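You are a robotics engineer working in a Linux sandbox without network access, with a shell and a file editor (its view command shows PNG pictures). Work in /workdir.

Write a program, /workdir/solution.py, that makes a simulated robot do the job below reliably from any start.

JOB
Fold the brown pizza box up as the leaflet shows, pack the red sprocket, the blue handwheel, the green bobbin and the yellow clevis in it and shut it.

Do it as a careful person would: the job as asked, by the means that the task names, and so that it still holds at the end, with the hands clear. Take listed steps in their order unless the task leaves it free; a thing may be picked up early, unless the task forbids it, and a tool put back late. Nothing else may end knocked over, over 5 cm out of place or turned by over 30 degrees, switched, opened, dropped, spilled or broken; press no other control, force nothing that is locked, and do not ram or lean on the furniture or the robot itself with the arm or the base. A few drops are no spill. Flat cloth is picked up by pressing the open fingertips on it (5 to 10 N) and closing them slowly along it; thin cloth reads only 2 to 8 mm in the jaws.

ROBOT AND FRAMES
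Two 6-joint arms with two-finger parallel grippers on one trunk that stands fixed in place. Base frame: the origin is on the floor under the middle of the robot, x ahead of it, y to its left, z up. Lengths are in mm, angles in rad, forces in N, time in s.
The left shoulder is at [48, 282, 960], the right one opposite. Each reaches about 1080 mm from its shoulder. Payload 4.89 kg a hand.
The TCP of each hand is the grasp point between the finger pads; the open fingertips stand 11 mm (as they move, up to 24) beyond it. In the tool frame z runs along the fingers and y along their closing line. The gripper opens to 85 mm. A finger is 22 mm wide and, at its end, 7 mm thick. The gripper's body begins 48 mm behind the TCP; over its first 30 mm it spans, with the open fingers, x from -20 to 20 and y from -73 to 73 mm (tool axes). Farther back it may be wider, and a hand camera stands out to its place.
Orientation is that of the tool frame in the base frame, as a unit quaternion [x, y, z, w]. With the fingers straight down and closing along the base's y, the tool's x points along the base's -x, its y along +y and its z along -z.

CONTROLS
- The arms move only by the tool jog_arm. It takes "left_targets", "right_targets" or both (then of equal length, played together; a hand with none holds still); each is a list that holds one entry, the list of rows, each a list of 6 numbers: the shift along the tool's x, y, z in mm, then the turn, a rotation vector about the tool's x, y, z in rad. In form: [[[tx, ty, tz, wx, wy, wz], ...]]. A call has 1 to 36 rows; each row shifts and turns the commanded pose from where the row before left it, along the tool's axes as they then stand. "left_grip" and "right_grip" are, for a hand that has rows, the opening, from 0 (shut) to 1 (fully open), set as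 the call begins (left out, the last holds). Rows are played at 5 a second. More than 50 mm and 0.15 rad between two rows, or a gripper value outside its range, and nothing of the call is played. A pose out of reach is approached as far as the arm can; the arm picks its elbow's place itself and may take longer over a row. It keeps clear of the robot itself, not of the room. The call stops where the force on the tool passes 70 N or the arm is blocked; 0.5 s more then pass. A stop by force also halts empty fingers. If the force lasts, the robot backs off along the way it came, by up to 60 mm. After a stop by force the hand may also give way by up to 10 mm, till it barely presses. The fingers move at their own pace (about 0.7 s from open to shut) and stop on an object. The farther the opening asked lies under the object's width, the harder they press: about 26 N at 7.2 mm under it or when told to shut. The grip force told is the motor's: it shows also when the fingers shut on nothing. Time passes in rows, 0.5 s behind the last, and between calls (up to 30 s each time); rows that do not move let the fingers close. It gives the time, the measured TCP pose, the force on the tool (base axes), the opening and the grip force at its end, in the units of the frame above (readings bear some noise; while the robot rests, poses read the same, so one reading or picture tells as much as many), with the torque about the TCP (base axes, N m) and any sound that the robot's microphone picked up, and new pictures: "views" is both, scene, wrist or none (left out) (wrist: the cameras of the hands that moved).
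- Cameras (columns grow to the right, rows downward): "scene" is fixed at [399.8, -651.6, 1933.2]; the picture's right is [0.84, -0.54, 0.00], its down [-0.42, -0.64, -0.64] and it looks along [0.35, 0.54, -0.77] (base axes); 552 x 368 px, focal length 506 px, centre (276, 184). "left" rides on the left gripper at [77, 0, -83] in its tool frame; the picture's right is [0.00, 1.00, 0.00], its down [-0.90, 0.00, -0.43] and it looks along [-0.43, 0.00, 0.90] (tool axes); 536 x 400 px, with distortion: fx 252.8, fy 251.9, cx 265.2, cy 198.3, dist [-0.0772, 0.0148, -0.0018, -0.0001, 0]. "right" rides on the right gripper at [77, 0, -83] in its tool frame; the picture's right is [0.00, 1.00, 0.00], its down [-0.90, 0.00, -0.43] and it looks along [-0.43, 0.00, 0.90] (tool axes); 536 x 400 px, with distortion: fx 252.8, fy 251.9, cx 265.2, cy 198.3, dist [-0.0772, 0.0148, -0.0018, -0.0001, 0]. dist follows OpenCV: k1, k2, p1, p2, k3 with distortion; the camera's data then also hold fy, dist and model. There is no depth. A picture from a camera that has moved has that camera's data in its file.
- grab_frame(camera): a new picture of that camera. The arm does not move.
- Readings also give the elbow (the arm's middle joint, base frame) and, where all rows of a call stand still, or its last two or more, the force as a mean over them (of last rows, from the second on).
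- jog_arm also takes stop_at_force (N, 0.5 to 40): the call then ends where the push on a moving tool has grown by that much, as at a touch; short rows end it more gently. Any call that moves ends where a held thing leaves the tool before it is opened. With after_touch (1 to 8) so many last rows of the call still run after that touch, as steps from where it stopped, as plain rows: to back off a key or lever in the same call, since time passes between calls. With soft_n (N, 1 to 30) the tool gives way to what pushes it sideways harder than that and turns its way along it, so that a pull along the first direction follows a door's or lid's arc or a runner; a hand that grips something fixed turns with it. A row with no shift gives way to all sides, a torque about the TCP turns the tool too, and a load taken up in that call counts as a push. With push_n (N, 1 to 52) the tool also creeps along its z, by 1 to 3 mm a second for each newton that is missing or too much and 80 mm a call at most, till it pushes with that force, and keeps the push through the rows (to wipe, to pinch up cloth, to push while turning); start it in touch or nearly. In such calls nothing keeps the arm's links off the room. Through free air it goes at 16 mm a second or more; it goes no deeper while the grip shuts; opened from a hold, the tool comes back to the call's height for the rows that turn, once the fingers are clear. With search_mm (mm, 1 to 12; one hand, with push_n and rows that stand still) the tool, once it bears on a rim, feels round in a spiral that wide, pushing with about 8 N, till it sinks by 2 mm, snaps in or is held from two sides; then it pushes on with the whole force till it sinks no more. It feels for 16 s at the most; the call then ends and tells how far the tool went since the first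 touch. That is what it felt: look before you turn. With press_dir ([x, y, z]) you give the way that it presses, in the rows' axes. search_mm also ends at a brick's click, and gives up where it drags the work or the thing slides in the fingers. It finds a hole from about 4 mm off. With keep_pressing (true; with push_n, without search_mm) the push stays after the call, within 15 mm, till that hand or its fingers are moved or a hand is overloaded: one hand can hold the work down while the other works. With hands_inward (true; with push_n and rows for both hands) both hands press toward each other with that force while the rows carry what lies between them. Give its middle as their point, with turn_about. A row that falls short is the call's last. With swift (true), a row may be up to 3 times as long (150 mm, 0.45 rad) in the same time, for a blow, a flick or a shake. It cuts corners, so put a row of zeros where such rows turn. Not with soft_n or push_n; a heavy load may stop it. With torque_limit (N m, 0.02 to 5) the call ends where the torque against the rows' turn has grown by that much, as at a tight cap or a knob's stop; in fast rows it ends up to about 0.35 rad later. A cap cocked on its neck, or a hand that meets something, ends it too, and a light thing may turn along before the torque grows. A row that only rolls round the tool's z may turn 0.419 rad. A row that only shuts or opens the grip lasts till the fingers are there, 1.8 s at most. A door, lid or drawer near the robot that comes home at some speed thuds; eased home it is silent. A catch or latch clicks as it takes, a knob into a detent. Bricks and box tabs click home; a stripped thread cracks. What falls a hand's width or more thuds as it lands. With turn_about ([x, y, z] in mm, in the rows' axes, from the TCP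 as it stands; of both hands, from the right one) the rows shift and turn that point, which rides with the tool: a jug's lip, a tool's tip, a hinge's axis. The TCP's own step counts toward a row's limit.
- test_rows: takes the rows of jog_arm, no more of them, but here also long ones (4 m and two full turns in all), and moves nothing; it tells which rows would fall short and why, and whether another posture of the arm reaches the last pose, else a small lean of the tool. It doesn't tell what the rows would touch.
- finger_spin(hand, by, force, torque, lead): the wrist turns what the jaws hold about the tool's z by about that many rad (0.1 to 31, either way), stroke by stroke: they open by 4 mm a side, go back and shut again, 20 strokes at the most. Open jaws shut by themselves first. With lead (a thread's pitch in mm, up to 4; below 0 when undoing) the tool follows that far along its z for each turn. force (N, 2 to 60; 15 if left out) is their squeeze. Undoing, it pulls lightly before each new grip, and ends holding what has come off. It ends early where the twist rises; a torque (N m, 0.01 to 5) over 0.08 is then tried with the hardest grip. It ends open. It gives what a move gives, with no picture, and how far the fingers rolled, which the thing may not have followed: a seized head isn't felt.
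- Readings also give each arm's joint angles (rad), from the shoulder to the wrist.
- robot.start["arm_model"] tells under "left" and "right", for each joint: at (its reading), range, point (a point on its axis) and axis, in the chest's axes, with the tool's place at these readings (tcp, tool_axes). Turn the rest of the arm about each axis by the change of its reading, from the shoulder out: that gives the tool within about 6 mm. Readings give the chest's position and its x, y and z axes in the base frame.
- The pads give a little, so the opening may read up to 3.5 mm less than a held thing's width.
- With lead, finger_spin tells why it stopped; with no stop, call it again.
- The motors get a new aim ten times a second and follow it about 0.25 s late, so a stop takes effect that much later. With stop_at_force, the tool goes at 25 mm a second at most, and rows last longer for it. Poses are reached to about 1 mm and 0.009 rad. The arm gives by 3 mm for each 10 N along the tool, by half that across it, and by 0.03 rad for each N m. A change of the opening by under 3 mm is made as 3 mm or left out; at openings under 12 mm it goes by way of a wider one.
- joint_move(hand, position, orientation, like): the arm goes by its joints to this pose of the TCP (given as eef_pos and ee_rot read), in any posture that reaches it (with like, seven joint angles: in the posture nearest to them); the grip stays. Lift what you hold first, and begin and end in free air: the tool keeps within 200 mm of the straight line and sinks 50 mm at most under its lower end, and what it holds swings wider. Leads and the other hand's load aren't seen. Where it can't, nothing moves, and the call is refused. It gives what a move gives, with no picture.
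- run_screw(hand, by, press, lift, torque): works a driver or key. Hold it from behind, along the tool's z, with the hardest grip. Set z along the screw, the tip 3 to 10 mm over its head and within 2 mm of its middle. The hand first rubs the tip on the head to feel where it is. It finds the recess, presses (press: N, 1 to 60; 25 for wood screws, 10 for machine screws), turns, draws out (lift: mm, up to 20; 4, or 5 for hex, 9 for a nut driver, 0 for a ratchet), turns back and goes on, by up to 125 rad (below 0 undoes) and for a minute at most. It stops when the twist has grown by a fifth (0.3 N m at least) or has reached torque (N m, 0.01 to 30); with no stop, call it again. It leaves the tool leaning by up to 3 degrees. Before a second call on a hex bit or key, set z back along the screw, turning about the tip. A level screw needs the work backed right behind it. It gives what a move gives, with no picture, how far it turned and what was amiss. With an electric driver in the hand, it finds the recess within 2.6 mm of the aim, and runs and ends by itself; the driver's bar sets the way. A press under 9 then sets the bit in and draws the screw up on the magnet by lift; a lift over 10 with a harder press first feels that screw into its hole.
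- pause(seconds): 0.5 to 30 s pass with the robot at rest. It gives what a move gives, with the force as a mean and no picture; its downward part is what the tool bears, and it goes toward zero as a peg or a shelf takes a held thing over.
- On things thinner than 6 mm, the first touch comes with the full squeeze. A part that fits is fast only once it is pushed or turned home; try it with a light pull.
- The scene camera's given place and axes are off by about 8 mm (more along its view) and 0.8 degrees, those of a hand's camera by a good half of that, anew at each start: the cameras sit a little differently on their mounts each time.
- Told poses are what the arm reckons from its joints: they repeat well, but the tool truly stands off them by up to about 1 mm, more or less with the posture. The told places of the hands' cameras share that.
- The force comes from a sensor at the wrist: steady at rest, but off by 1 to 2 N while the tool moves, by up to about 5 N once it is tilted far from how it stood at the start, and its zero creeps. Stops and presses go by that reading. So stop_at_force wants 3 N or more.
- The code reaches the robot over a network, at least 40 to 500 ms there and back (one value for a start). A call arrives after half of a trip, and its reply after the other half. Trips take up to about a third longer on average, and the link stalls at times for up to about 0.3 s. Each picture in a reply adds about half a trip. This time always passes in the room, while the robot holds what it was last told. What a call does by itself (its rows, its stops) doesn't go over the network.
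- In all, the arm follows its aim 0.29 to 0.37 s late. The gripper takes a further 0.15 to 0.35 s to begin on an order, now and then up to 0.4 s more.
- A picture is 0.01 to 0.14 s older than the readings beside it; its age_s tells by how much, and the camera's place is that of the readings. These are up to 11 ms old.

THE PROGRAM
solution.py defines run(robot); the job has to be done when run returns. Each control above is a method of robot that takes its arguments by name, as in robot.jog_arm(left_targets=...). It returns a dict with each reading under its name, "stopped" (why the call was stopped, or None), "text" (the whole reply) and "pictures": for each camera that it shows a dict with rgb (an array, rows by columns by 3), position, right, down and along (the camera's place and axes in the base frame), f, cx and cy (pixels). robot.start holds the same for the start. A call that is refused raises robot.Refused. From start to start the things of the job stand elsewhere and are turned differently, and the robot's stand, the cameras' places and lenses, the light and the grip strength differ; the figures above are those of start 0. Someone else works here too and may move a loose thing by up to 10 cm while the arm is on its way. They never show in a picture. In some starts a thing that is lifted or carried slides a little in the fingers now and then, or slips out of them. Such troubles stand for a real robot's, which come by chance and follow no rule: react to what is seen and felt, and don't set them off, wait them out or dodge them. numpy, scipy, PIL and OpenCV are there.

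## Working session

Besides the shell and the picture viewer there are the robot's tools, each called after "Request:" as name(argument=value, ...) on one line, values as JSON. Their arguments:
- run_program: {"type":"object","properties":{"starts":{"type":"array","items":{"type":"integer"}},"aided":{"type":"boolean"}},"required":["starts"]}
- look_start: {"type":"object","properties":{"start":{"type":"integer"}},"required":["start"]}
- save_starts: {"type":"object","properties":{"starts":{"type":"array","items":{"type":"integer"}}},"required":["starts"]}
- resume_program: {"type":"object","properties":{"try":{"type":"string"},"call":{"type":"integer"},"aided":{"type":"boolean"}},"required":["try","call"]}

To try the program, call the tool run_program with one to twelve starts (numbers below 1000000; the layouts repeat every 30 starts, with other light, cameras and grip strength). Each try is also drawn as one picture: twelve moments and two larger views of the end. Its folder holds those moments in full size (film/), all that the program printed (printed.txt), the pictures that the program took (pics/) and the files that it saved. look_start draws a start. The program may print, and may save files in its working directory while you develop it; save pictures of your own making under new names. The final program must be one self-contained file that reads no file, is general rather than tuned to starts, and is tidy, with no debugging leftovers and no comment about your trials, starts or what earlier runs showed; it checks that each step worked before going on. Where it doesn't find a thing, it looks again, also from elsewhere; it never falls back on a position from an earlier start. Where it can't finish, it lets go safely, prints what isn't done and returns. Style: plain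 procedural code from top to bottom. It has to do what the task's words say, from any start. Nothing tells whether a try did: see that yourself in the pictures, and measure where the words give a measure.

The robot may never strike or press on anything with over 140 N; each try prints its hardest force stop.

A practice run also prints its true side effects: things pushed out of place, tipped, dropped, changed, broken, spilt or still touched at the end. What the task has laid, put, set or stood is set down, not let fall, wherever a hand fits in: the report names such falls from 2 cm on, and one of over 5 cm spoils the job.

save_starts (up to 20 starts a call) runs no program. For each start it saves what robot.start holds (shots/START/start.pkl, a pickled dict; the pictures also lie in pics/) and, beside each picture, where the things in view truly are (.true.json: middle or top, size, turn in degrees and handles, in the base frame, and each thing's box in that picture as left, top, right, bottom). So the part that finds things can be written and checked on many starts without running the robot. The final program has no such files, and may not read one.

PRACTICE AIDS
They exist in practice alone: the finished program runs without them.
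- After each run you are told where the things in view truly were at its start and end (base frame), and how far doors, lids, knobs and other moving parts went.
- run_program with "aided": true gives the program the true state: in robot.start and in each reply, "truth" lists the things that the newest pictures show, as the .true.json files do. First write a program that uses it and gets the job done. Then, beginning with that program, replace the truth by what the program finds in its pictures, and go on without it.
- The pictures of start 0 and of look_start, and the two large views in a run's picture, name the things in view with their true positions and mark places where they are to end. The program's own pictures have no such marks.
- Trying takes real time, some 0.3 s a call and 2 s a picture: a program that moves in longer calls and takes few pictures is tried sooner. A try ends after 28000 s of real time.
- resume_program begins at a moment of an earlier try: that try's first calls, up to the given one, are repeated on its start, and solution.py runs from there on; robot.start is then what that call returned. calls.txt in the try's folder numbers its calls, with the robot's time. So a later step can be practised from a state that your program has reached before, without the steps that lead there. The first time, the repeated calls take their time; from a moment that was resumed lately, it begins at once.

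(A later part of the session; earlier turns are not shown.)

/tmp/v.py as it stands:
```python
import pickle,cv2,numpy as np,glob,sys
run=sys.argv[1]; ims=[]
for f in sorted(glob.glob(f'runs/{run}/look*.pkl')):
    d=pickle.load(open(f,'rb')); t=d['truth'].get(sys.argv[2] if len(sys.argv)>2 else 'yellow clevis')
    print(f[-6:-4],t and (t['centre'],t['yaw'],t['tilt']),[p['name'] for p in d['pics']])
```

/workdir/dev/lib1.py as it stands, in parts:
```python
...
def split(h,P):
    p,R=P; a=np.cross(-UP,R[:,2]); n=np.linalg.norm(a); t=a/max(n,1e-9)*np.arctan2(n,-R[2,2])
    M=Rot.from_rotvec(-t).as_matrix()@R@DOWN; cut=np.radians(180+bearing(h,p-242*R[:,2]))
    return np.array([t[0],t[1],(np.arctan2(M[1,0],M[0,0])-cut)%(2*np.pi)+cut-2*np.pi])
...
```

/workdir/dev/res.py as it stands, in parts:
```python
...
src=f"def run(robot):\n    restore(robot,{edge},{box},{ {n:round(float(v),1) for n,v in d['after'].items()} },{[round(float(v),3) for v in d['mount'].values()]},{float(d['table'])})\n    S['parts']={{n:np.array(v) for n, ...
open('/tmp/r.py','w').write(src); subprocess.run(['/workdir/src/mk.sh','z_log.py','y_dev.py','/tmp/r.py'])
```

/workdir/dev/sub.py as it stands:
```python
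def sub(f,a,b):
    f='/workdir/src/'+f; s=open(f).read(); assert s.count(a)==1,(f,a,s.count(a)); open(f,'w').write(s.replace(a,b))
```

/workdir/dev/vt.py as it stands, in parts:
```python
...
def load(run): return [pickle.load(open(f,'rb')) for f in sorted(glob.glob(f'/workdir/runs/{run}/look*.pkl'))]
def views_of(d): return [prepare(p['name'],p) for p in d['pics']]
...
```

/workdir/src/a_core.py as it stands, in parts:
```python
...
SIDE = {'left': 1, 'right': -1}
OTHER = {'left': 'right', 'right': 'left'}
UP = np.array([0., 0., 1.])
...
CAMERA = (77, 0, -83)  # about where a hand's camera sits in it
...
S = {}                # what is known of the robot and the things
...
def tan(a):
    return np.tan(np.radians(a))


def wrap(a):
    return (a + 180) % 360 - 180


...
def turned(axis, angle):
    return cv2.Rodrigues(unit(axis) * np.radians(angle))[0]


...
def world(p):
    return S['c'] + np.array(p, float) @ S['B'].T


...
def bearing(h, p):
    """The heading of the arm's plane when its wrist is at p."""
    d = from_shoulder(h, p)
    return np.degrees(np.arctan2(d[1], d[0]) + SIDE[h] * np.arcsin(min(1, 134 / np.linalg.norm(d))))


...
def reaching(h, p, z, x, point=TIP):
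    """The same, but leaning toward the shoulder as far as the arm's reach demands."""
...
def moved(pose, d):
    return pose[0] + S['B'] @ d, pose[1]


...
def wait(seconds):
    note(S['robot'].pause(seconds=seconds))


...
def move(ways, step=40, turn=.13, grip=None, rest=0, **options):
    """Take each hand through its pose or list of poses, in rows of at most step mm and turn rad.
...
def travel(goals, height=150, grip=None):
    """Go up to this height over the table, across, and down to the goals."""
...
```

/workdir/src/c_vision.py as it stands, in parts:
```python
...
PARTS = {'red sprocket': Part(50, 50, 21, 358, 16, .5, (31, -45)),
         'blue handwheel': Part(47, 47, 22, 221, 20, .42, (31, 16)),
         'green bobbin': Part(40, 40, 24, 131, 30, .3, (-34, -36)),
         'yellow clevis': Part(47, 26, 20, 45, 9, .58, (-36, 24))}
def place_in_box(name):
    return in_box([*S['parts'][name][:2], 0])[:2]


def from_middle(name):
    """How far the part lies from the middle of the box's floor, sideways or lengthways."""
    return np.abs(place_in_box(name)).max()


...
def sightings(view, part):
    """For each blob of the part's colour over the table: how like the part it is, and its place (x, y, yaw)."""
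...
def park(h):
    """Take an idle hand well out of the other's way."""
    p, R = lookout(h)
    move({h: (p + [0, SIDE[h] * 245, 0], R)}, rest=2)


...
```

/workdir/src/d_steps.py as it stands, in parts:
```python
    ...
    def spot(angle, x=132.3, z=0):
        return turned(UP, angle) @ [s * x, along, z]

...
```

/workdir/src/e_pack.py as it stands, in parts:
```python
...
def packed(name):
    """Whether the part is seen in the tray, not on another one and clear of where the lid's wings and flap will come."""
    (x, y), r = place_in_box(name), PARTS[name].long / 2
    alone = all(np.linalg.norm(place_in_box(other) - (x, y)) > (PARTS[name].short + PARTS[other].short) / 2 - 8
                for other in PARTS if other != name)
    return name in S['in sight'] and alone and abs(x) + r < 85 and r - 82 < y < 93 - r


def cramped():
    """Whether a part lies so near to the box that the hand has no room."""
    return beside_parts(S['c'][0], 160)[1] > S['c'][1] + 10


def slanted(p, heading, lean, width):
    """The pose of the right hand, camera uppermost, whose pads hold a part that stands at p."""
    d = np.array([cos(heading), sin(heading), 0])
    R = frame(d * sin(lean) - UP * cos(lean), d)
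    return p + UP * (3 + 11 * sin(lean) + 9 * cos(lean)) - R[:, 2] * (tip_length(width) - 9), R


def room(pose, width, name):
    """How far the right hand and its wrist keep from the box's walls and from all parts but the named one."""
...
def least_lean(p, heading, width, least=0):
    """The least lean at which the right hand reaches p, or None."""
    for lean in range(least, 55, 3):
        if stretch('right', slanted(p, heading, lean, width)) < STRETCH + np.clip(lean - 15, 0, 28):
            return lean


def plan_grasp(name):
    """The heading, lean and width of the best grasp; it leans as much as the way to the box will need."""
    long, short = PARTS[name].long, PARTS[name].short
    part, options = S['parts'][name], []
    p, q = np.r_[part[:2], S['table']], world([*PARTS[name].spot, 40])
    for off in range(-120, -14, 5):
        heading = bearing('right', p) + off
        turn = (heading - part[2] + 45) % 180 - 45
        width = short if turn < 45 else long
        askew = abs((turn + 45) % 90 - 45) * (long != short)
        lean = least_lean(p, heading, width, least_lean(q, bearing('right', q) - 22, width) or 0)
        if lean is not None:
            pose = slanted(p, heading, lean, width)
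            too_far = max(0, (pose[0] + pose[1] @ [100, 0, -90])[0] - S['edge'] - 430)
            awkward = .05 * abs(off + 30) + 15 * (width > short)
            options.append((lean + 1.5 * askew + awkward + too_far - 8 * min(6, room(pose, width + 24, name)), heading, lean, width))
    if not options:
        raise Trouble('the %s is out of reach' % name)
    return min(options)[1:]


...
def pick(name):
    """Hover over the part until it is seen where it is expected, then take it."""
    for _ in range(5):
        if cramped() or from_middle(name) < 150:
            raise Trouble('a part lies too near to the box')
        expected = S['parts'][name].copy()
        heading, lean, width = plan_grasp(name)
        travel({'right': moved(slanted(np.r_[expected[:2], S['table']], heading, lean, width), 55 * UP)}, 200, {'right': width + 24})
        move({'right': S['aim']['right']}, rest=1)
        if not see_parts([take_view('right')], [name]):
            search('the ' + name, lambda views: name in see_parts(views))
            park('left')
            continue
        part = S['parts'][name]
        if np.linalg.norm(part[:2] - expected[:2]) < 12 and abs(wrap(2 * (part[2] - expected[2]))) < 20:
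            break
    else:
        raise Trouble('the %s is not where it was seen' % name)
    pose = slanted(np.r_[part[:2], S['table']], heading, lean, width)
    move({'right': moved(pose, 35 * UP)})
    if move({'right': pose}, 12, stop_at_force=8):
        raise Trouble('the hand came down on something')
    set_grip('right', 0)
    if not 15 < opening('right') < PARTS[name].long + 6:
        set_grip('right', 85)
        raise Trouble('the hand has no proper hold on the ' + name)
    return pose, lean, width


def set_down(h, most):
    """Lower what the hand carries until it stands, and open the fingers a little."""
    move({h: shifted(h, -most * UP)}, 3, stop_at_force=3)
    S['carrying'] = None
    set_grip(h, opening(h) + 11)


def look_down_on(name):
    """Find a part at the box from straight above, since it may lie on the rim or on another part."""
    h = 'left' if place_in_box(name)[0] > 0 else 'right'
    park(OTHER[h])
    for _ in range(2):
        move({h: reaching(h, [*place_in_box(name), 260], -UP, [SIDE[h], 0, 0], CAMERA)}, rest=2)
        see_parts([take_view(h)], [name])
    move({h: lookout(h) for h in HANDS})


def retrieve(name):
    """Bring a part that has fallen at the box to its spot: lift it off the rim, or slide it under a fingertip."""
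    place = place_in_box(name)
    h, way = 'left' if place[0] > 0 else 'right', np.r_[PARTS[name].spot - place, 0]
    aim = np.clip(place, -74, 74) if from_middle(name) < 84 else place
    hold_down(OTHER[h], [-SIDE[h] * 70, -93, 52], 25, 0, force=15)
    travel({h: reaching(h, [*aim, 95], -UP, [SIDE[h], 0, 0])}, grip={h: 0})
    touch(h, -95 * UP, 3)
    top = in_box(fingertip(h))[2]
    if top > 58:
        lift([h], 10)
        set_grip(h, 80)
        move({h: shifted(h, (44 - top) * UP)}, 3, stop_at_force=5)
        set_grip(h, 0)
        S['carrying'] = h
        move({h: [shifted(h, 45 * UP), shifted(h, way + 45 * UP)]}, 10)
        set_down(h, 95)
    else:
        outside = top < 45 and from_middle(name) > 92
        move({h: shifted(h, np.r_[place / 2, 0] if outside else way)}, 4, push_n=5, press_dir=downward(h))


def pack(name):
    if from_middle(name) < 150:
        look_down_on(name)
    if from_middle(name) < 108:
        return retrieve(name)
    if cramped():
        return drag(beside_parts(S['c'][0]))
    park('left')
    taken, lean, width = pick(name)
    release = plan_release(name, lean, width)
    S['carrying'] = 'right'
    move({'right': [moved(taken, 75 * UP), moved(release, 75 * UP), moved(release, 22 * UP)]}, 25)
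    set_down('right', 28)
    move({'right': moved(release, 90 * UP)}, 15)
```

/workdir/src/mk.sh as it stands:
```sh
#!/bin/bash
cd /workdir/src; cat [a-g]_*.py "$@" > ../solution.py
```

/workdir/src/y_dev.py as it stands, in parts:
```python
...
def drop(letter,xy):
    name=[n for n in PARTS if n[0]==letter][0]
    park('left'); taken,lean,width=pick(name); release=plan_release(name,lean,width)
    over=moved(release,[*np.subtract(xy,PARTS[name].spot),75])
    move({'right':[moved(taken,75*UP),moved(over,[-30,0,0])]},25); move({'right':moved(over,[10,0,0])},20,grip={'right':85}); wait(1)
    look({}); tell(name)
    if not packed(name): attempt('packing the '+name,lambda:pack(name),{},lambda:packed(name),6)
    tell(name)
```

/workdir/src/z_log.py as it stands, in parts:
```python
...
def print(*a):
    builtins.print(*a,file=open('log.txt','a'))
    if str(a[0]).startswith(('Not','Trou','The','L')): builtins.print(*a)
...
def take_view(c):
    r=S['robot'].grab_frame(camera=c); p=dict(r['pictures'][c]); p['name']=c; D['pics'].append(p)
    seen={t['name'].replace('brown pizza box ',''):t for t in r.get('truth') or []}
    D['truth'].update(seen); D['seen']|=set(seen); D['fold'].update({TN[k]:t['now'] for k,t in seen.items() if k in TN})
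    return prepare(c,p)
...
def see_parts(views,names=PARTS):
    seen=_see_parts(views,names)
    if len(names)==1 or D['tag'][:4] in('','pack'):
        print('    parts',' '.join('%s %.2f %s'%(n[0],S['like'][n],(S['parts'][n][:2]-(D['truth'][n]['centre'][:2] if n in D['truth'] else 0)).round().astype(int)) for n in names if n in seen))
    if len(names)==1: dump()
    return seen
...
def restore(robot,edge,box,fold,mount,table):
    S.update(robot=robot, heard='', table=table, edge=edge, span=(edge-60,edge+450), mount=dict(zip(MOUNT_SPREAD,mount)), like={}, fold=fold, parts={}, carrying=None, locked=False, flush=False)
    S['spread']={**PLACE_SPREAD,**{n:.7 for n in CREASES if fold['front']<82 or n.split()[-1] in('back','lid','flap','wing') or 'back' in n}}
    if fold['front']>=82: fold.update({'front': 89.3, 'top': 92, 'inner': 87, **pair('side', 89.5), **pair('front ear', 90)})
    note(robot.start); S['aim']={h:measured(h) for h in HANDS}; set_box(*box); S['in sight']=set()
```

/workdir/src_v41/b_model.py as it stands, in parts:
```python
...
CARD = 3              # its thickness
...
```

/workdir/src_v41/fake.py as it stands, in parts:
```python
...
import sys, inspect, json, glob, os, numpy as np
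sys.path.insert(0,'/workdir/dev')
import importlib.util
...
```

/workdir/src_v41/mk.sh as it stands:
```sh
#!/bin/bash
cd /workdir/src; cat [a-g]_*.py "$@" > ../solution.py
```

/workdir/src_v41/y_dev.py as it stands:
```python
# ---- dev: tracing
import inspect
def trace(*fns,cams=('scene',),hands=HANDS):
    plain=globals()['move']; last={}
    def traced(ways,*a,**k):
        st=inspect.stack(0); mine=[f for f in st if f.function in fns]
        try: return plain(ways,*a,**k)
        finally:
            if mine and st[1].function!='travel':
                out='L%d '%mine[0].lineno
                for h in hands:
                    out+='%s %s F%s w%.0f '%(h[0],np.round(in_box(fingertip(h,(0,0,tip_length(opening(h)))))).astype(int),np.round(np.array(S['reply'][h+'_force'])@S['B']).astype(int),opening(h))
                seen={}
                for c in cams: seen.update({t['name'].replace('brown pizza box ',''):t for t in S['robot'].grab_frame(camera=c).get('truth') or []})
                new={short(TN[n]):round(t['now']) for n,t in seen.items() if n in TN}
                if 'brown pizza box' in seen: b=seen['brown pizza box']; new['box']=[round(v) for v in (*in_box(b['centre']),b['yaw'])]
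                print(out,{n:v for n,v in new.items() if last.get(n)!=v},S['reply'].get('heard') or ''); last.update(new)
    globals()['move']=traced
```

Request:
resume_program(try="041_start197", call=287, aided=true)

```text
start 197: the program ran to its end; ended at 787 s after 12 calls; force stops 0; side effects: order sprocket is still touched; picture: runs/046_start197/film.png
truly, at the start (base frame, mm): brown pizza box middle [806.0, 233.0, 741.0], turned 165.0 degrees; red sprocket middle [1003.0, -400.0, 750.0], turned 153.0 degrees; brown pizza box inside top [806.0, 231.0, 743.0], turned 165.0 degrees; blue handwheel middle [1025.0, -158.0, 751.0], turned -5.0 degrees; green bobbin middle [820.0, -320.0, 752.0], turned 124.0 degrees; yellow clevis middle [827.0, -404.0, 750.0], turned -127.0 degrees; brown pizza box right back ear middle [662.0, 147.0, 741.0], turned to 0.0 degrees (shut 90.0, open 0.0); brown pizza box right side middle [694.0, 264.0, 741.0], turned to 0.0 degrees (shut 90.0, open 0.0); brown pizza box right lid wing middle [640.0, 29.0, 741.0], turned to 0.0 degrees (shut 90.0, open 0.0); brown pizza box lid flap middle [714.0, -103.0, 741.0], turned to 0.0 degrees (shut 90.0, open 0.0); brown pizza box back wall middle [774.0, 116.0, 741.0], turned to -0.0 degrees (shut 90.0, open 0.0); brown pizza box right front ear middle [726.0, 382.0, 741.0], turned to -0.0 degrees (shut 90.0, open 0.0); brown pizza box lid middle [744.0, 4.0, 741.0], turned to 0.0 degrees (shut 90.0, open 0.0)
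truly, at the end (base frame, mm): brown pizza box middle [757.0, 172.0, 741.0], turned 90.0 degrees; red sprocket middle [799.0, -123.0, 828.0], turned -161.0 degrees; brown pizza box inside top [755.0, 172.0, 743.0], turned 90.0 degrees; blue handwheel middle [1025.0, -158.0, 751.0], turned -5.0 degrees; green bobbin middle [820.0, -320.0, 752.0], turned 124.0 degrees; yellow clevis middle [827.0, -404.0, 750.0], turned -127.0 degrees; brown pizza box left side middle [756.0, 80.0, 766.0], turned to 89.4 degrees (shut 90.0, open 0.0); brown pizza box left back ear middle [660.0, 108.0, 766.0], turned to 84.3 degrees (shut 90.0, open 0.0); brown pizza box wall top middle [850.0, 172.0, 790.0], turned to 92.3 degrees (shut 90.0, open 0.0); brown pizza box inner wall middle [846.0, 172.0, 766.0], turned to 86.8 degrees (shut 90.0, open 0.0); brown pizza box front wall middle [853.0, 172.0, 766.0], turned to 89.4 degrees (shut 90.0, open 0.0); brown pizza box left lid wing middle [547.0, 79.0, 833.0], turned to 68.5 degrees (shut 90.0, open 0.0); brown pizza box right lid wing middle [548.0, 267.0, 833.0], turned to 68.4 degrees (shut 90.0, open 0.0); brown pizza box back wall middle [639.0, 173.0, 755.0], turned to 32.5 degrees (shut 90.0, open 0.0); brown pizza box right side middle [757.0, 264.0, 766.0], turned to 89.4 degrees (shut 90.0, open 0.0); brown pizza box right back ear middle [661.0, 237.0, 766.0], turned to 84.3 degrees (shut 90.0, open 0.0)
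truly, parts that move: brown pizza box right back ear turns from 90 (shut) to 0 (open) degrees: 0 at the start, -11.1 to 143 on the way, 84.3 at the end; brown pizza box right side turns from 90 (shut) to 0 (open) degrees: 0 at the start, 0 to 139.9 on the way, 89.4 at the end; brown pizza box right lid wing turns from 90 (shut) to 0 (open) degrees: 0 at the start, 0 to 117.8 on the way, 68.4 at the end; brown pizza box lid flap turns from 90 (shut) to 0 (open) degrees: 0 at the start, -0.3 to 118.2 on the way, 68.6 at the end; brown pizza box back wall turns from 90 (shut) to 0 (open) degrees: -0 at the start, -3.5 to 86.8 on the way, 32.5 at the end; brown pizza box right front ear turns from 90 (shut) to 0 (open) degrees: -0 at the start, -11.1 to 141.9 on the way, 89.6 at the end; brown pizza box lid turns from 90 (shut) to 0 (open) degrees: 0 at the start, -9.7 to 6.9 on the way, -0.8 at the end; brown pizza box front wall turns from 90 (shut) to 0 (open) degrees: -0 at the start, -0 to 90.9 on the way, 89.4 at the end
Not done right hand out of reach, approached as far as the arm can
```

```bash
cd /workdir && python3 - <<'E'
import sys; sys.path.insert(0,'/workdir/dev')
from sub import sub
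sub('y_dev.py',"over=moved(release,[*np.subtract(xy,PARTS[name].spot),75])","q=world([*xy,78]); hd=bearing('right',q)-25; over=slanted(q,hd,least_lean(q,hd,width,lean-5),width)")
E
python3 dev/res.py 041_start197 21 "look({})
drop('r',(-260,-40)); drop('b',(-68,20)); drop('g',(22,-42)); drop('y',(-110,10))
pack_parts(); shut_box(); print('The end')"
```

```text
21  763s folding the flap q0.97 [756.1 172.2  89.8] e[-1  0  0] flap 69/69
call ['286', '287']
```

Request:
resume_program(try="041_start197", call=287, aided=true)

```text
start 197: the program ran to its end; ended at 1176 s after 185 calls; force stops 0; side effects: order bobbin was dropped, not set down; green bobbin was let fall 7 cm into its place; picture: runs/047_start197/film.png
truly, at the start (base frame, mm): brown pizza box middle [806.0, 233.0, 741.0], turned 165.0 degrees; red sprocket middle [1003.0, -400.0, 750.0], turned 153.0 degrees; brown pizza box inside top [806.0, 231.0, 743.0], turned 165.0 degrees; blue handwheel middle [1025.0, -158.0, 751.0], turned -5.0 degrees; green bobbin middle [820.0, -320.0, 752.0], turned 124.0 degrees; yellow clevis middle [827.0, -404.0, 750.0], turned -127.0 degrees; brown pizza box right back ear middle [662.0, 147.0, 741.0], turned to 0.0 degrees (shut 90.0, open 0.0); brown pizza box right side middle [694.0, 264.0, 741.0], turned to 0.0 degrees (shut 90.0, open 0.0); brown pizza box right lid wing middle [640.0, 29.0, 741.0], turned to 0.0 degrees (shut 90.0, open 0.0); brown pizza box lid flap middle [714.0, -103.0, 741.0], turned to 0.0 degrees (shut 90.0, open 0.0); brown pizza box back wall middle [774.0, 116.0, 741.0], turned to -0.0 degrees (shut 90.0, open 0.0); brown pizza box right front ear middle [726.0, 382.0, 741.0], turned to -0.0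 degrees (shut 90.0, open 0.0); brown pizza box lid middle [744.0, 4.0, 741.0], turned to 0.0 degrees (shut 90.0, open 0.0)
truly, at the end (base frame, mm): brown pizza box lid middle [761.0, 242.0, 790.0], turned to 90.4 degrees (shut 90.0, open 0.0); brown pizza box left lid wing middle [762.0, 154.0, 771.0], turned to 87.8 degrees (shut 90.0, open 0.0); brown pizza box right lid wing middle [767.0, 330.0, 771.0], turned to 87.8 degrees (shut 90.0, open 0.0); brown pizza box left side middle [764.0, 150.0, 766.0], turned to 89.4 degrees (shut 90.0, open 0.0); brown pizza box right side middle [769.0, 334.0, 766.0], turned to 89.4 degrees (shut 90.0, open 0.0); brown pizza box back wall middle [670.0, 244.0, 766.0], turned to 89.7 degrees (shut 90.0, open 0.0); brown pizza box wall top middle [860.0, 239.0, 790.0], turned to 92.1 degrees (shut 90.0, open 0.0); brown pizza box lid flap middle [852.0, 240.0, 770.0], turned to 89.7 degrees (shut 90.0, open 0.0); brown pizza box inner wall middle [856.0, 240.0, 766.0], turned to 87.1 degrees (shut 90.0, open 0.0); brown pizza box front wall middle [863.0, 239.0, 766.0], turned to 89.4 degrees (shut 90.0, open 0.0)
truly, parts that move: brown pizza box right back ear turns from 90 (shut) to 0 (open) degrees: 0 at the start, 0 to 90 on the way, 89.6 at the end; brown pizza box right side turns from 90 (shut) to 0 (open) degrees: 0 at the start, 0 to 89.4 on the way, 89.4 at the end; brown pizza box right lid wing turns from 90 (shut) to 0 (open) degrees: 0 at the start, 0 to 94.3 on the way, 87.8 at the end; brown pizza box lid flap turns from 90 (shut) to 0 (open) degrees: 0 at the start, 0 to 104.8 on the way, 89.7 at the end; brown pizza box back wall turns from 90 (shut) to 0 (open) degrees: -0 at the start, -0 to 90.5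 on the way, 89.7 at the end; brown pizza box right front ear turns from 90 (shut) to 0 (open) degrees: -0 at the start, -0 to 89.6 on the way, 89.6 at the end; brown pizza box lid turns from 90 (shut) to 0 (open) degrees: 0 at the start, -2.3 to 90.4 on the way, 90.4 at the end; brown pizza box left lid wing turns from 90 (shut) to 0 (open) degrees: 68.5 at the start, 68.4 to 105.5 on the way, 87.8 at the end
L red sprocket [-273  -37   10] tilt 0 [756. 172.] 90
L red sprocket [ 33 -45  13] tilt 0 [756. 172.] 90
L blue handwheel [-155   22   11] tilt 180 [756. 172.] 90
L blue handwheel [32 14 14] tilt 180 [756. 172.] 90
L green bobbin [-70 -58  15] tilt 0 [756. 172.] 90
L green bobbin [-33 -36  15] tilt 0 [757. 173.] 90
L yellow clevis [-120   -3   10] tilt 0 [757. 173.] 90
Trouble while packing the yellow clevis: stopped in row 6 (right hand): the held thing left the tool; the commanded pose is now the measured one
L yellow clevis [-36  25  13] tilt 180 [759. 239.] 88
The end
```

```bash
cd /workdir && cut -c1-130 $(ls -d runs/*_start197 | tail -1)/log.txt | grep -v '^L'
```

```text
 0  767s  q0.97 [756.1 172.4  89.8] e[-1  0  0]
    parts b 0.70 [-2  5]
    parts r 0.88 [2 0]
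 2  796s  q0.97 [756.1 172.3  89.8] e[-1  0  0]
    parts r 0.55 [-1  8] b 0.67 [-2  4]
    parts r 0.89 [2 1]
 4  830s packing the red sprocket q0.98 [756.2 172.2  89.8] e[-1  0  0]
    parts r 0.84 [-1  2] b 0.69 [-2  4]
    parts b 0.91 [1 1]
 6  861s packing the red sprocket q0.98 [756.4 172.5  89.8] e[-1  0  0]
    parts r 0.85 [-1  2] b 0.88 [2 0]
    parts b 0.89 [0 2]
 8  894s packing the blue handwheel q0.98 [756.2 172.5  89.8] e[-1  0  0]
    parts r 0.85 [-1  2] b 0.83 [2 3]
    parts g 0.93 [0 2]
10  925s packing the blue handwheel q0.97 [756.3 172.2  89.8] e[-1  0  0]
    parts r 0.83 [-2  1] b 0.84 [2 3] g 0.90 [ 2 -3]
    parts 
    parts 
13  958s packing the green bobbin q0.97 [756.8 172.8  89.6] e[0 0 0]
    parts r 0.83 [-1  2] b 0.83 [2 3] g 0.93 [ 1 -3]
    parts y 0.89 [ 1 -1]
15  988s packing the green bobbin q0.97 [756.8 172.9  89.6] e[0 0 0]
    parts r 0.83 [-1  2] b 0.83 [2 4] g 0.93 [2 2] y 0.80 [2 1]
    parts y 0.91 [ 1 -1]
    parts y 0.92 [1 0]
18 1019s packing the yellow clevis q0.99 [758.3 239.1  88.2] e[-1  0  0]
    parts r 0.89 [-1  1] b 0.85 [ 2 -2] g 0.96 [ 1 -3] y 0.80 [1 0]
    parts y 0.91 [0 1]
Trouble while packing the yellow clevis: stopped in row 6 (right hand): the held thing left the tool; the commanded pose is now th
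20 1047s packing the yellow clevis q0.98 [758.7 239.3  88.2] e[0 0 0]
    parts r 0.84 [-1  2] b 0.84 [3 4] g 0.93 [ 1 -3] y 0.74 [0 1]
    parts y 0.81 [2 2]
22 1079s packing the yellow clevis q0.99 [758.6 239.2  88.1] e[0 0 0]
    parts r 0.84 [-1  2] b 0.83 [ 1 -3] g 0.93 [ 1 -3] y 0.74 [ 1 -2]
23 1125s lowering the lid q0.98 [763.5 241.7  87.8] e[0 0 0] back 91/90 lid 68/68 lbe 100/90 lw 88/87 rbe 95/90 rw 86/87
24 1152s tucking the flap in q0.98 [766.8 241.9  88.8] e[1 0 1] lid 81/80 flap 127/96 lbe 100/90 rbe 95/90
25 1175s pressing the lid home q0.98 [766.2 241.9  88.7] e[0 0 1] lid 90/90 flap 92/90 lbe 100/90 rbe 95/90
The end
```

```bash
cd /workdir && cat > /tmp/v2.py <<'E'
import sys; sys.path.insert(0,'dev')
from vt import *
S['span']=(580,1090)
ims=[]
for k in (11,12):
    d=pickle.load(open(f'runs/047_start197/look{k:02d}.pkl','rb')); v=views_of(d)[0]; S['mount']=d['mount']
    print(sorted(sightings(v,PARTS['green bobbin']))[-2:])
    hue,s,val=cv2.split(cv2.cvtColor(v['rgb'],cv2.COLOR_RGB2HSV)); print(np.median(val[s<.5]))
    ims.append(d['pics'][0]['rgb'][:,:,::-1])
    m=(np.abs(wrap(hue-131))<30)&(s>.3)&(val>25); ims.append(np.uint8(np.dstack([m]*3)*255))
cv2.imwrite('/tmp/a.png',np.hstack(ims[:3]))
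E
python3 /tmp/v2.py
```

```text
[]
139.30582
[]
130.29663
```

View /tmp/a.png

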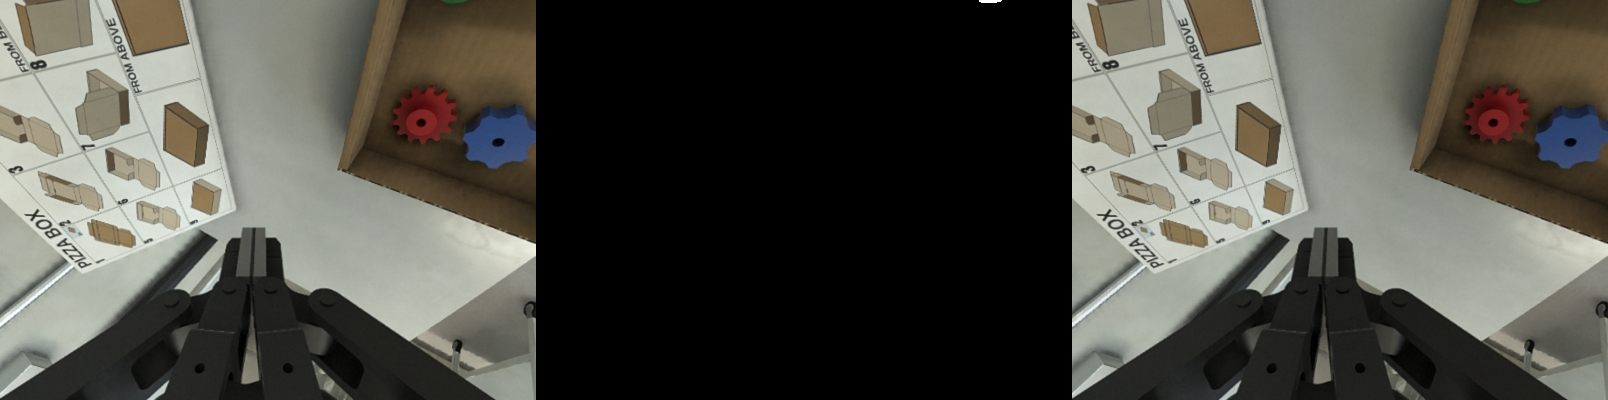

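```bash
cd /workdir && python3 - <<'E'
import sys; sys.path.insert(0,'/workdir/dev')
from sub import sub
sub('e_pack.py','''    h = 'left' if place_in_box(name)[0] > 0 else 'right'
    park(OTHER[h])
    for _ in range(2):
        move({h: reaching(h, [*place_in_box(name), 260], -UP, [SIDE[h], 0, 0], CAMERA)}, rest=2)
        see_parts([take_view(h)], [name])
''','''    ahead = turned(UP, bearing('right', S['parts'][name]) - 30)[:, 0] @ S['B']
    park('left')
    for _ in range(2):
        move({'right': reaching('right', [*place_in_box(name), 280], tan(25) * ahead - UP, ahead, CAMERA)}, rest=2)
        see_parts([take_view('right')], [name])
''')
E
python3 dev/res.py 041_start197 21 "look({}); name='yellow clevis'
park('left'); taken,lean,width=pick(name); release=plan_release(name,lean,width); S['carrying']='right'
def carry():
    move({'right': [moved(taken, 75 * UP), moved(release, [15,0,75])]}, 29, rest=4)
    print('L no slip'); move({'right':moved(release,[-10,0,75])},5);  move({'right':moved(release,[15,0,75])},5); set_down('right',90)
attempt('packing',carry,{},lambda:True); tell(name); look_down_on(name)"
```

```text
21  763s folding the flap q0.97 [756.1 172.2  89.8] e[-1  0  0] flap 69/69
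call ['286', '287']
```

Request:
resume_program(try="041_start197", call=287, aided=true)

```text
start 197: the program ran to its end; ended at 821 s after 26 calls; force stops 0; side effects: none; picture: runs/048_start197/film.png
truly, at the start (base frame, mm): brown pizza box middle [806.0, 233.0, 741.0], turned 165.0 degrees; red sprocket middle [1003.0, -400.0, 750.0], turned 153.0 degrees; brown pizza box inside top [806.0, 231.0, 743.0], turned 165.0 degrees; blue handwheel middle [1025.0, -158.0, 751.0], turned -5.0 degrees; green bobbin middle [820.0, -320.0, 752.0], turned 124.0 degrees; yellow clevis middle [827.0, -404.0, 750.0], turned -127.0 degrees; brown pizza box right back ear middle [662.0, 147.0, 741.0], turned to 0.0 degrees (shut 90.0, open 0.0); brown pizza box right side middle [694.0, 264.0, 741.0], turned to 0.0 degrees (shut 90.0, open 0.0); brown pizza box right lid wing middle [640.0, 29.0, 741.0], turned to 0.0 degrees (shut 90.0, open 0.0); brown pizza box lid flap middle [714.0, -103.0, 741.0], turned to 0.0 degrees (shut 90.0, open 0.0); brown pizza box back wall middle [774.0, 116.0, 741.0], turned to -0.0 degrees (shut 90.0, open 0.0); brown pizza box right front ear middle [726.0, 382.0, 741.0], turned to -0.0 degrees (shut 90.0, open 0.0); brown pizza box lid middle [744.0, 4.0, 741.0], turned to 0.0 degrees (shut 90.0, open 0.0)
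truly, at the end (base frame, mm): brown pizza box middle [757.0, 172.0, 741.0], turned 90.0 degrees; red sprocket middle [1003.0, -400.0, 750.0], turned 153.0 degrees; brown pizza box inside top [755.0, 172.0, 743.0], turned 90.0 degrees; blue handwheel middle [1025.0, -158.0, 751.0], turned -5.0 degrees; yellow clevis middle [733.0, 151.0, 753.0], turned 9.0 degrees; brown pizza box right lid wing middle [548.0, 267.0, 833.0], turned to 68.4 degrees (shut 90.0, open 0.0); brown pizza box left lid wing middle [547.0, 79.0, 833.0], turned to 68.5 degrees (shut 90.0, open 0.0); brown pizza box right back ear middle [661.0, 237.0, 766.0], turned to 84.3 degrees (shut 90.0, open 0.0); brown pizza box left back ear middle [660.0, 108.0, 766.0], turned to 84.3 degrees (shut 90.0, open 0.0); brown pizza box right side middle [757.0, 264.0, 766.0], turned to 89.4 degrees (shut 90.0, open 0.0); brown pizza box left side middle [756.0, 80.0, 766.0], turned to 89.4 degrees (shut 90.0, open 0.0); brown pizza box lid middle [541.0, 173.0, 816.0], turned to -0.8 degrees (shut 90.0, open 0.0); brown pizza box lid flap middle [467.0, 173.0, 884.0], turned to 68.6 degrees (shut 90.0, open 0.0); brown pizza box back wall middle [639.0, 173.0, 755.0], turned to 32.5 degrees (shut 90.0, open 0.0); brown pizza box wall top middle [850.0, 172.0, 790.0], turned to 92.3 degrees (shut 90.0, open 0.0); brown pizza box inner wall middle [846.0, 172.0, 766.0], turned to 86.8 degrees (shut 90.0, open 0.0)
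truly, parts that move: brown pizza box right back ear turns from 90 (shut) to 0 (open) degrees: 0 at the start, 0 to 84.3 on the way, 84.3 at the end; brown pizza box right side turns from 90 (shut) to 0 (open) degrees: 0 at the start, 0 to 89.4 on the way, 89.4 at the end; brown pizza box right lid wing turns from 90 (shut) to 0 (open) degrees: 0 at the start, 0 to 68.4 on the way, 68.4 at the end; brown pizza box lid flap turns from 90 (shut) to 0 (open) degrees: 0 at the start, 0 to 68.6 on the way, 68.6 at the end; brown pizza box back wall turns from 90 (shut) to 0 (open) degrees: -0 at the start, -0 to 32.5 on the way, 32.5 at the end; brown pizza box right front ear turns from 90 (shut) to 0 (open) degrees: -0 at the start, -0 to -0 on the way, -0 at the end; brown pizza box lid turns from 90 (shut) to 0 (open) degrees: 0 at the start, -0.8 to 0 on the way, -0.8 at the end; brown pizza box left lid wing turns from 90 (shut) to 0 (open) degrees: 68.5 at the start, 68.5 to 68.5 on the way, 68.5 at the end
L no slip
L yellow clevis [-21  23  13] tilt 0 [756. 172.] 90
```

```bash
cd /workdir && cut -c1-130 $(ls -d runs/*_start197 | tail -1)/log.txt | grep -v '^L'
```

```text
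 0  767s  q0.97 [756.  172.3  89.8] e[-1  0  0]
    parts b 0.71 [-2  4]
    parts y 0.88 [ 1 -1]
 2  807s packing q0.97 [756.3 172.2  89.8] e[-1  0  0]
    parts b 0.69 [-2  4] y 0.78 [0 2]
    parts y 0.83 [0 1]
    parts y 0.82 [0 1]
```

```bash
cd /workdir && python3 - <<'E'
import sys; sys.path.insert(0,'/workdir/dev')
from sub import sub
f='e_pack.py'
sub(f,'''    """Whether the part is seen in the tray, not on another one and clear of where the lid's wings and flap will come."""''',
'''    """Whether the part has been set down in the tray, not on another one and clear of where the wings and the flap will come."""''')
sub(f,'''    return name in S['in sight'] and alone and abs(x) + r < 85 and r - 82 < y < 93 - r
''','''    return name in S['in sight'] and name != S['fallen'] and alone and abs(x) + r < 85 and r - 82 < y < 93 - r


def astray(name):
    """Whether the part lies in, on or close beside the tray, but not at its spot."""
    return from_middle(name) < 150 and np.linalg.norm(place_in_box(name) - PARTS[name].spot) > 12


def foot(name):
    """The point of the table or of the box's floor on which the part stands."""
    return np.r_[S['parts'][name][:2], S['table'] + CARD * (from_middle(name) < 90)]
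''')
sub(f,'''"""The heading, lean and width of the best grasp;''','''"""The heading, lean, width and opening of the best grasp;''')
sub(f,"p, q = np.r_[part[:2], S['table']], world(","p, q = foot(name), world(")
sub(f,'''            options.append((lean + 1.5 * askew + awkward + too_far - 8 * min(6, room(pose, width + 24, name)), heading, lean, width))
''','''            for margin, risk in ((24, 0), (14, 20)):
                cost = lean + 1.5 * askew + awkward + too_far + risk - 8 * min(6, room(pose, width + margin, name))
                options.append((cost, heading, lean, width, width + margin))
''')
sub(f,"if cramped() or from_middle(name) < 150:","if cramped() or astray(name):")
sub(f,'''        heading, lean, width = plan_grasp(name)
        travel({'right': moved(slanted(np.r_[expected[:2], S['table']], heading, lean, width), 55 * UP)}, 200, {'right': width + 24})
''','''        heading, lean, width, wide = plan_grasp(name)
        travel({'right': moved(slanted(foot(name), heading, lean, width), 55 * UP)}, 200, {'right': wide})
''')
sub(f,"pose = slanted(np.r_[part[:2], S['table']], heading, lean, width)\n    move(","pose = slanted(foot(name), heading, lean, width)\n    move(")
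sub(f,"    S['carrying'] = None\n","    S['carrying'] = S['fallen'] = None\n")
sub(f,"S['carrying'] = h\n","S['carrying'], S['fallen'] = h, name\n")
sub(f,'''    if from_middle(name) < 150:
        look_down_on(name)
    if from_middle(name) < 108:
''','''    """Take one step toward having the part packed; it counts as fallen from when it is lifted until it stands again."""
    if astray(name):
        look_down_on(name)
    if astray(name) and from_middle(name) < 108:
''')
sub(f,'''    park('left')
    taken, lean''','''    park('left')
    S['fallen'] = None
    taken, lean''')
sub(f,"S['carrying'] = 'right'\n","S['carrying'], S['fallen'] = 'right', name\n")
sub('g_main.py','carrying=None','carrying=None, fallen=None')
sub('z_log.py','carrying=None','carrying=None, fallen=None')
sub('y_dev.py',"wait(1)\n","wait(1); S['fallen']=name\n")
sub('y_dev.py',"""move({'right':[moved(taken,75*UP),moved(over,[-30,0,0])]},25); move({'right':moved(over,[10,0,0])},20,grip={'right':85})""","""move({'right':[moved(taken,75*UP),over]},25); move({'right':moved(over,[3,0,0])},20,grip={'right':85})""")
E
python3 dev/res.py 041_start197 21 "look({})
drop('r',(60,-62)); drop('b',(28,-42)); drop('g',(-84,0)); drop('y',(-25,-30))
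pack_parts(); print('The end')"
```

```text
21  763s folding the flap q0.97 [756.1 172.2  89.8] e[-1  0  0] flap 69/69
call ['286', '287']
```

Request:
resume_program(try="041_start197", call=287, aided=true)

```text
start 197: the program ran to its end; ended at 1306 s after 249 calls; force stops 0; side effects: order clevis was dropped, not set down; order sprocket was dropped, not set down; red sprocket was let fall 6 cm into its place; yellow clevis was let fall 5 cm into its place; picture: runs/049_start197/film.png
truly, at the start (base frame, mm): brown pizza box middle [806.0, 233.0, 741.0], turned 165.0 degrees; red sprocket middle [1003.0, -400.0, 750.0], turned 153.0 degrees; brown pizza box inside top [806.0, 231.0, 743.0], turned 165.0 degrees; blue handwheel middle [1025.0, -158.0, 751.0], turned -5.0 degrees; green bobbin middle [820.0, -320.0, 752.0], turned 124.0 degrees; yellow clevis middle [827.0, -404.0, 750.0], turned -127.0 degrees; brown pizza box right back ear middle [662.0, 147.0, 741.0], turned to 0.0 degrees (shut 90.0, open 0.0); brown pizza box right side middle [694.0, 264.0, 741.0], turned to 0.0 degrees (shut 90.0, open 0.0); brown pizza box right lid wing middle [640.0, 29.0, 741.0], turned to 0.0 degrees (shut 90.0, open 0.0); brown pizza box lid flap middle [714.0, -103.0, 741.0], turned to 0.0 degrees (shut 90.0, open 0.0); brown pizza box back wall middle [774.0, 116.0, 741.0], turned to -0.0 degrees (shut 90.0, open 0.0); brown pizza box right front ear middle [726.0, 382.0, 741.0], turned to -0.0 degrees (shut 90.0, open 0.0); brown pizza box lid middle [744.0, 4.0, 741.0], turned to 0.0 degrees (shut 90.0, open 0.0)
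truly, at the end (base frame, mm): brown pizza box middle [759.0, 174.0, 741.0], turned 89.0 degrees; red sprocket middle [803.0, 206.0, 753.0], turned -161.0 degrees; brown pizza box inside top [757.0, 174.0, 743.0], turned 89.0 degrees; blue handwheel middle [741.0, 209.0, 754.0], turned -122.0 degrees; green bobbin middle [802.0, 128.0, 755.0], turned -119.0 degrees; yellow clevis middle [771.0, 160.0, 753.0], turned -55.0 degrees; brown pizza box right lid wing middle [547.0, 272.0, 828.0], turned to 68.4 degrees (shut 90.0, open 0.0); brown pizza box left lid wing middle [544.0, 84.0, 828.0], turned to 68.5 degrees (shut 90.0, open 0.0); brown pizza box right back ear middle [664.0, 240.0, 766.0], turned to 84.0 degrees (shut 90.0, open 0.0); brown pizza box left back ear middle [662.0, 112.0, 766.0], turned to 84.0 degrees (shut 90.0, open 0.0); brown pizza box right side middle [760.0, 266.0, 766.0], turned to 89.4 degrees (shut 90.0, open 0.0); brown pizza box left side middle [757.0, 83.0, 766.0], turned to 89.4 degrees (shut 90.0, open 0.0); brown pizza box lid middle [540.0, 178.0, 811.0], turned to -1.5 degrees (shut 90.0, open 0.0); brown pizza box back wall middle [641.0, 176.0, 754.0], turned to 30.6 degrees (shut 90.0, open 0.0); brown pizza box lid flap middle [463.0, 179.0, 875.0], turned to 68.6 degrees (shut 90.0, open 0.0); brown pizza box wall top middle [852.0, 173.0, 790.0], turned to 92.1 degrees (shut 90.0, open 0.0)
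truly, parts that move: brown pizza box right back ear turns from 90 (shut) to 0 (open) degrees: 0 at the start, 0 to 84.3 on the way, 84 at the end; brown pizza box right side turns from 90 (shut) to 0 (open) degrees: 0 at the start, 0 to 89.4 on the way, 89.4 at the end; brown pizza box right lid wing turns from 90 (shut) to 0 (open) degrees: 0 at the start, 0 to 68.4 on the way, 68.4 at the end; brown pizza box lid flap turns from 90 (shut) to 0 (open) degrees: 0 at the start, 0 to 68.6 on the way, 68.6 at the end; brown pizza box back wall turns from 90 (shut) to 0 (open) degrees: -0 at the start, -0 to 32.5 on the way, 30.6 at the end; brown pizza box right front ear turns from 90 (shut) to 0 (open) degrees: -0 at the start, -0 to -0 on the way, -0 at the end; brown pizza box lid turns from 90 (shut) to 0 (open) degrees: 0 at the start, -1.5 to 0 on the way, -1.5 at the end; brown pizza box left lid wing turns from 90 (shut) to 0 (open) degrees: 68.5 at the start, 68.5 to 68.5 on the way, 68.5 at the end
L red sprocket [ 61 -62  13] tilt 0 [756. 172.] 90
L red sprocket [ 32 -43  13] tilt 0 [757. 172.] 90
L blue handwheel [-8 27 14] tilt 180 [756. 172.] 90
L blue handwheel [32 14 14] tilt 180 [757. 172.] 90
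L green bobbin [-41   3  15] tilt 180 [757. 172.] 90
L green bobbin [-33 -39  15] tilt 180 [757. 173.] 90
L yellow clevis [  1 -20  25] tilt 37 [757. 173.] 90
Not done packing the yellow clevis did not work
```

```bash
cd /workdir && cut -c1-130 $(ls -d runs/*_start197 | tail -1)/log.txt | grep -v '^L' | grep -v 'parts r.* b'
```

```text
 0  767s  q0.97 [756.1 172.3  89.8] e[-1  0  0]
    parts b 0.71 [-2  4]
    parts r 0.88 [ 2 -1]
 2  799s  q0.97 [756.3 172.1  89.8] e[-1  0  0]
    parts r 0.64 [ 0 -2]
    parts r 0.66 [ 0 -2]
 5  835s packing the red sprocket q0.97 [756.3 172.   89.9] e[-1  0  0]
    parts r 0.81 [1 2]
 7  867s packing the red sprocket q0.98 [756.5 172.1  89.9] e[0 0 0]
    parts b 0.91 [1 1]
 9  898s packing the red sprocket q0.98 [756.3 172.   89.9] e[-1  0  0]
    parts b 0.92 [2 1]
    parts b 0.91 [2 1]
12  933s packing the blue handwheel q0.97 [756.5 172.4  89.8] e[0 0 0]
    parts b 0.88 [-2  1]
14  965s packing the blue handwheel q0.97 [756.5 172.4  89.7] e[0 0 0]
    parts g 0.93 [0 2]
16  995s packing the blue handwheel q0.97 [756.5 172.4  89.8] e[0 0 0]
    parts g 0.76 [2 1]
    parts g 0.75 [2 0]
19 1030s packing the green bobbin q0.97 [757.4 172.8  89.6] e[-1  0  0]
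    parts g 0.77 [-2  1]
21 1062s packing the green bobbin q0.97 [757.1 172.9  89.6] e[-1  0  0]
    parts y 0.89 [ 1 -1]
23 1093s packing the green bobbin q0.98 [757.2 172.8  89.6] e[-1  0  0]
    parts y 0.69 [1 1]
    parts y 0.68 [2 2]
26 1128s packing the yellow clevis q0.98 [757.5 172.5  89.7] e[-1  0  0]
    parts y 0.65 [1 2]
    parts y 0.64 [1 1]
29 1164s packing the yellow clevis q0.97 [757.5 172.7  89.5] e[0 0 0]
    parts y 0.64 [1 1]
    parts y 0.65 [1 1]
32 1199s packing the yellow clevis q0.97 [757.6 173.2  89.5] e[0 0 1]
    parts y 0.64 [0 1]
    parts y 0.64 [1 1]
35 1235s packing the yellow clevis q0.99 [757.9 173.5  89.3] e[0 1 0]
    parts y 0.65 [1 1]
    parts y 0.64 [1 1]
38 1270s packing the yellow clevis q0.98 [758.2 173.8  89.2] e[-1  0  0]
    parts y 0.64 [1 2]
    parts y 0.64 [1 1]
41 1305s packing the yellow clevis q0.98 [758.3 174.2  89. ] e[-1  0  0]
Not done packing the yellow clevis did not work
```

```bash
cd /workdir && python3 /tmp/v.py 049_start197 | sed -n '24,42p' | awk 'NR%3==1'; python3 /tmp/v.py 049_start197 'red sprocket' | sed -n '3,11p'; cat > /tmp/v3.py <<'E'
import pickle,cv2,numpy as np,sys
ims=[]
for k in sys.argv[2:]:
    d=pickle.load(open(f'runs/{sys.argv[1]}/look{int(k):02d}.pkl','rb')); ims.append(d['pics'][-1]['rgb'][:,:,::-1])
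cv2.imwrite('/tmp/a.png',np.hstack(ims))
E
python3 /tmp/v3.py 049_start197 6 25 37; awk '$2>833 && $2<868' runs/049_start197/calls.txt | tr '\n' ';'
```

```text
23 ([777.0, 174.0, 765.0], -44.0, 37) ['left', 'right']
26 ([775.0, 162.0, 753.0], -54.0, 0) ['left', 'right']
29 ([774.0, 162.0, 753.0], -54.0, 0) ['left', 'right']
32 ([773.0, 160.0, 753.0], -54.0, 0) ['left', 'right']
35 ([772.0, 160.0, 753.0], -55.0, 0) ['left', 'right']
38 ([771.0, 160.0, 753.0], -55.0, 0) ['left', 'right']
41 ([771.0, 160.0, 753.0], -55.0, 0) ['left', 'right']
02 ([819.0, 233.0, 753.0], -154.0, 0) ['left', 'right']
03 ([819.0, 233.0, 753.0], -154.0, 0) ['right']
04 ([819.0, 233.0, 753.0], -154.0, 0) ['right']
05 ([802.0, 205.0, 753.0], -154.0, 0) ['left', 'right']
06 ([802.0, 205.0, 753.0], -154.0, 0) ['right']
07 ([800.0, 204.0, 753.0], -160.0, 0) ['left', 'right']
08 ([800.0, 204.0, 753.0], -160.0, 0) ['right']
09 ([800.0, 204.0, 753.0], -160.0, 0) ['left', 'right']
10 ([800.0, 204.0, 753.0], -160.0, 0) ['right']
318 833.5 s jog_arm;319 835.1 s jog_arm;320 835.2 s grab_frame;321 835.5 s grab_frame;322 838.6 s jog_arm;323 844.2 s jog_arm;324 845.4 s jog_arm;325 845.5 s grab_frame;326 846.9 s jog_arm;327 849.0 s jog_arm;328 851.1 s jog_arm;329 853.4 s jog_arm;330 856.1 s jog_arm;331 857.9 s jog_arm;332 860.0 s jog_arm;333 865.0 s jog_arm;334 867.3 s jog_arm;335 867.5 s grab_frame;336 867.8 s grab_frame;
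```

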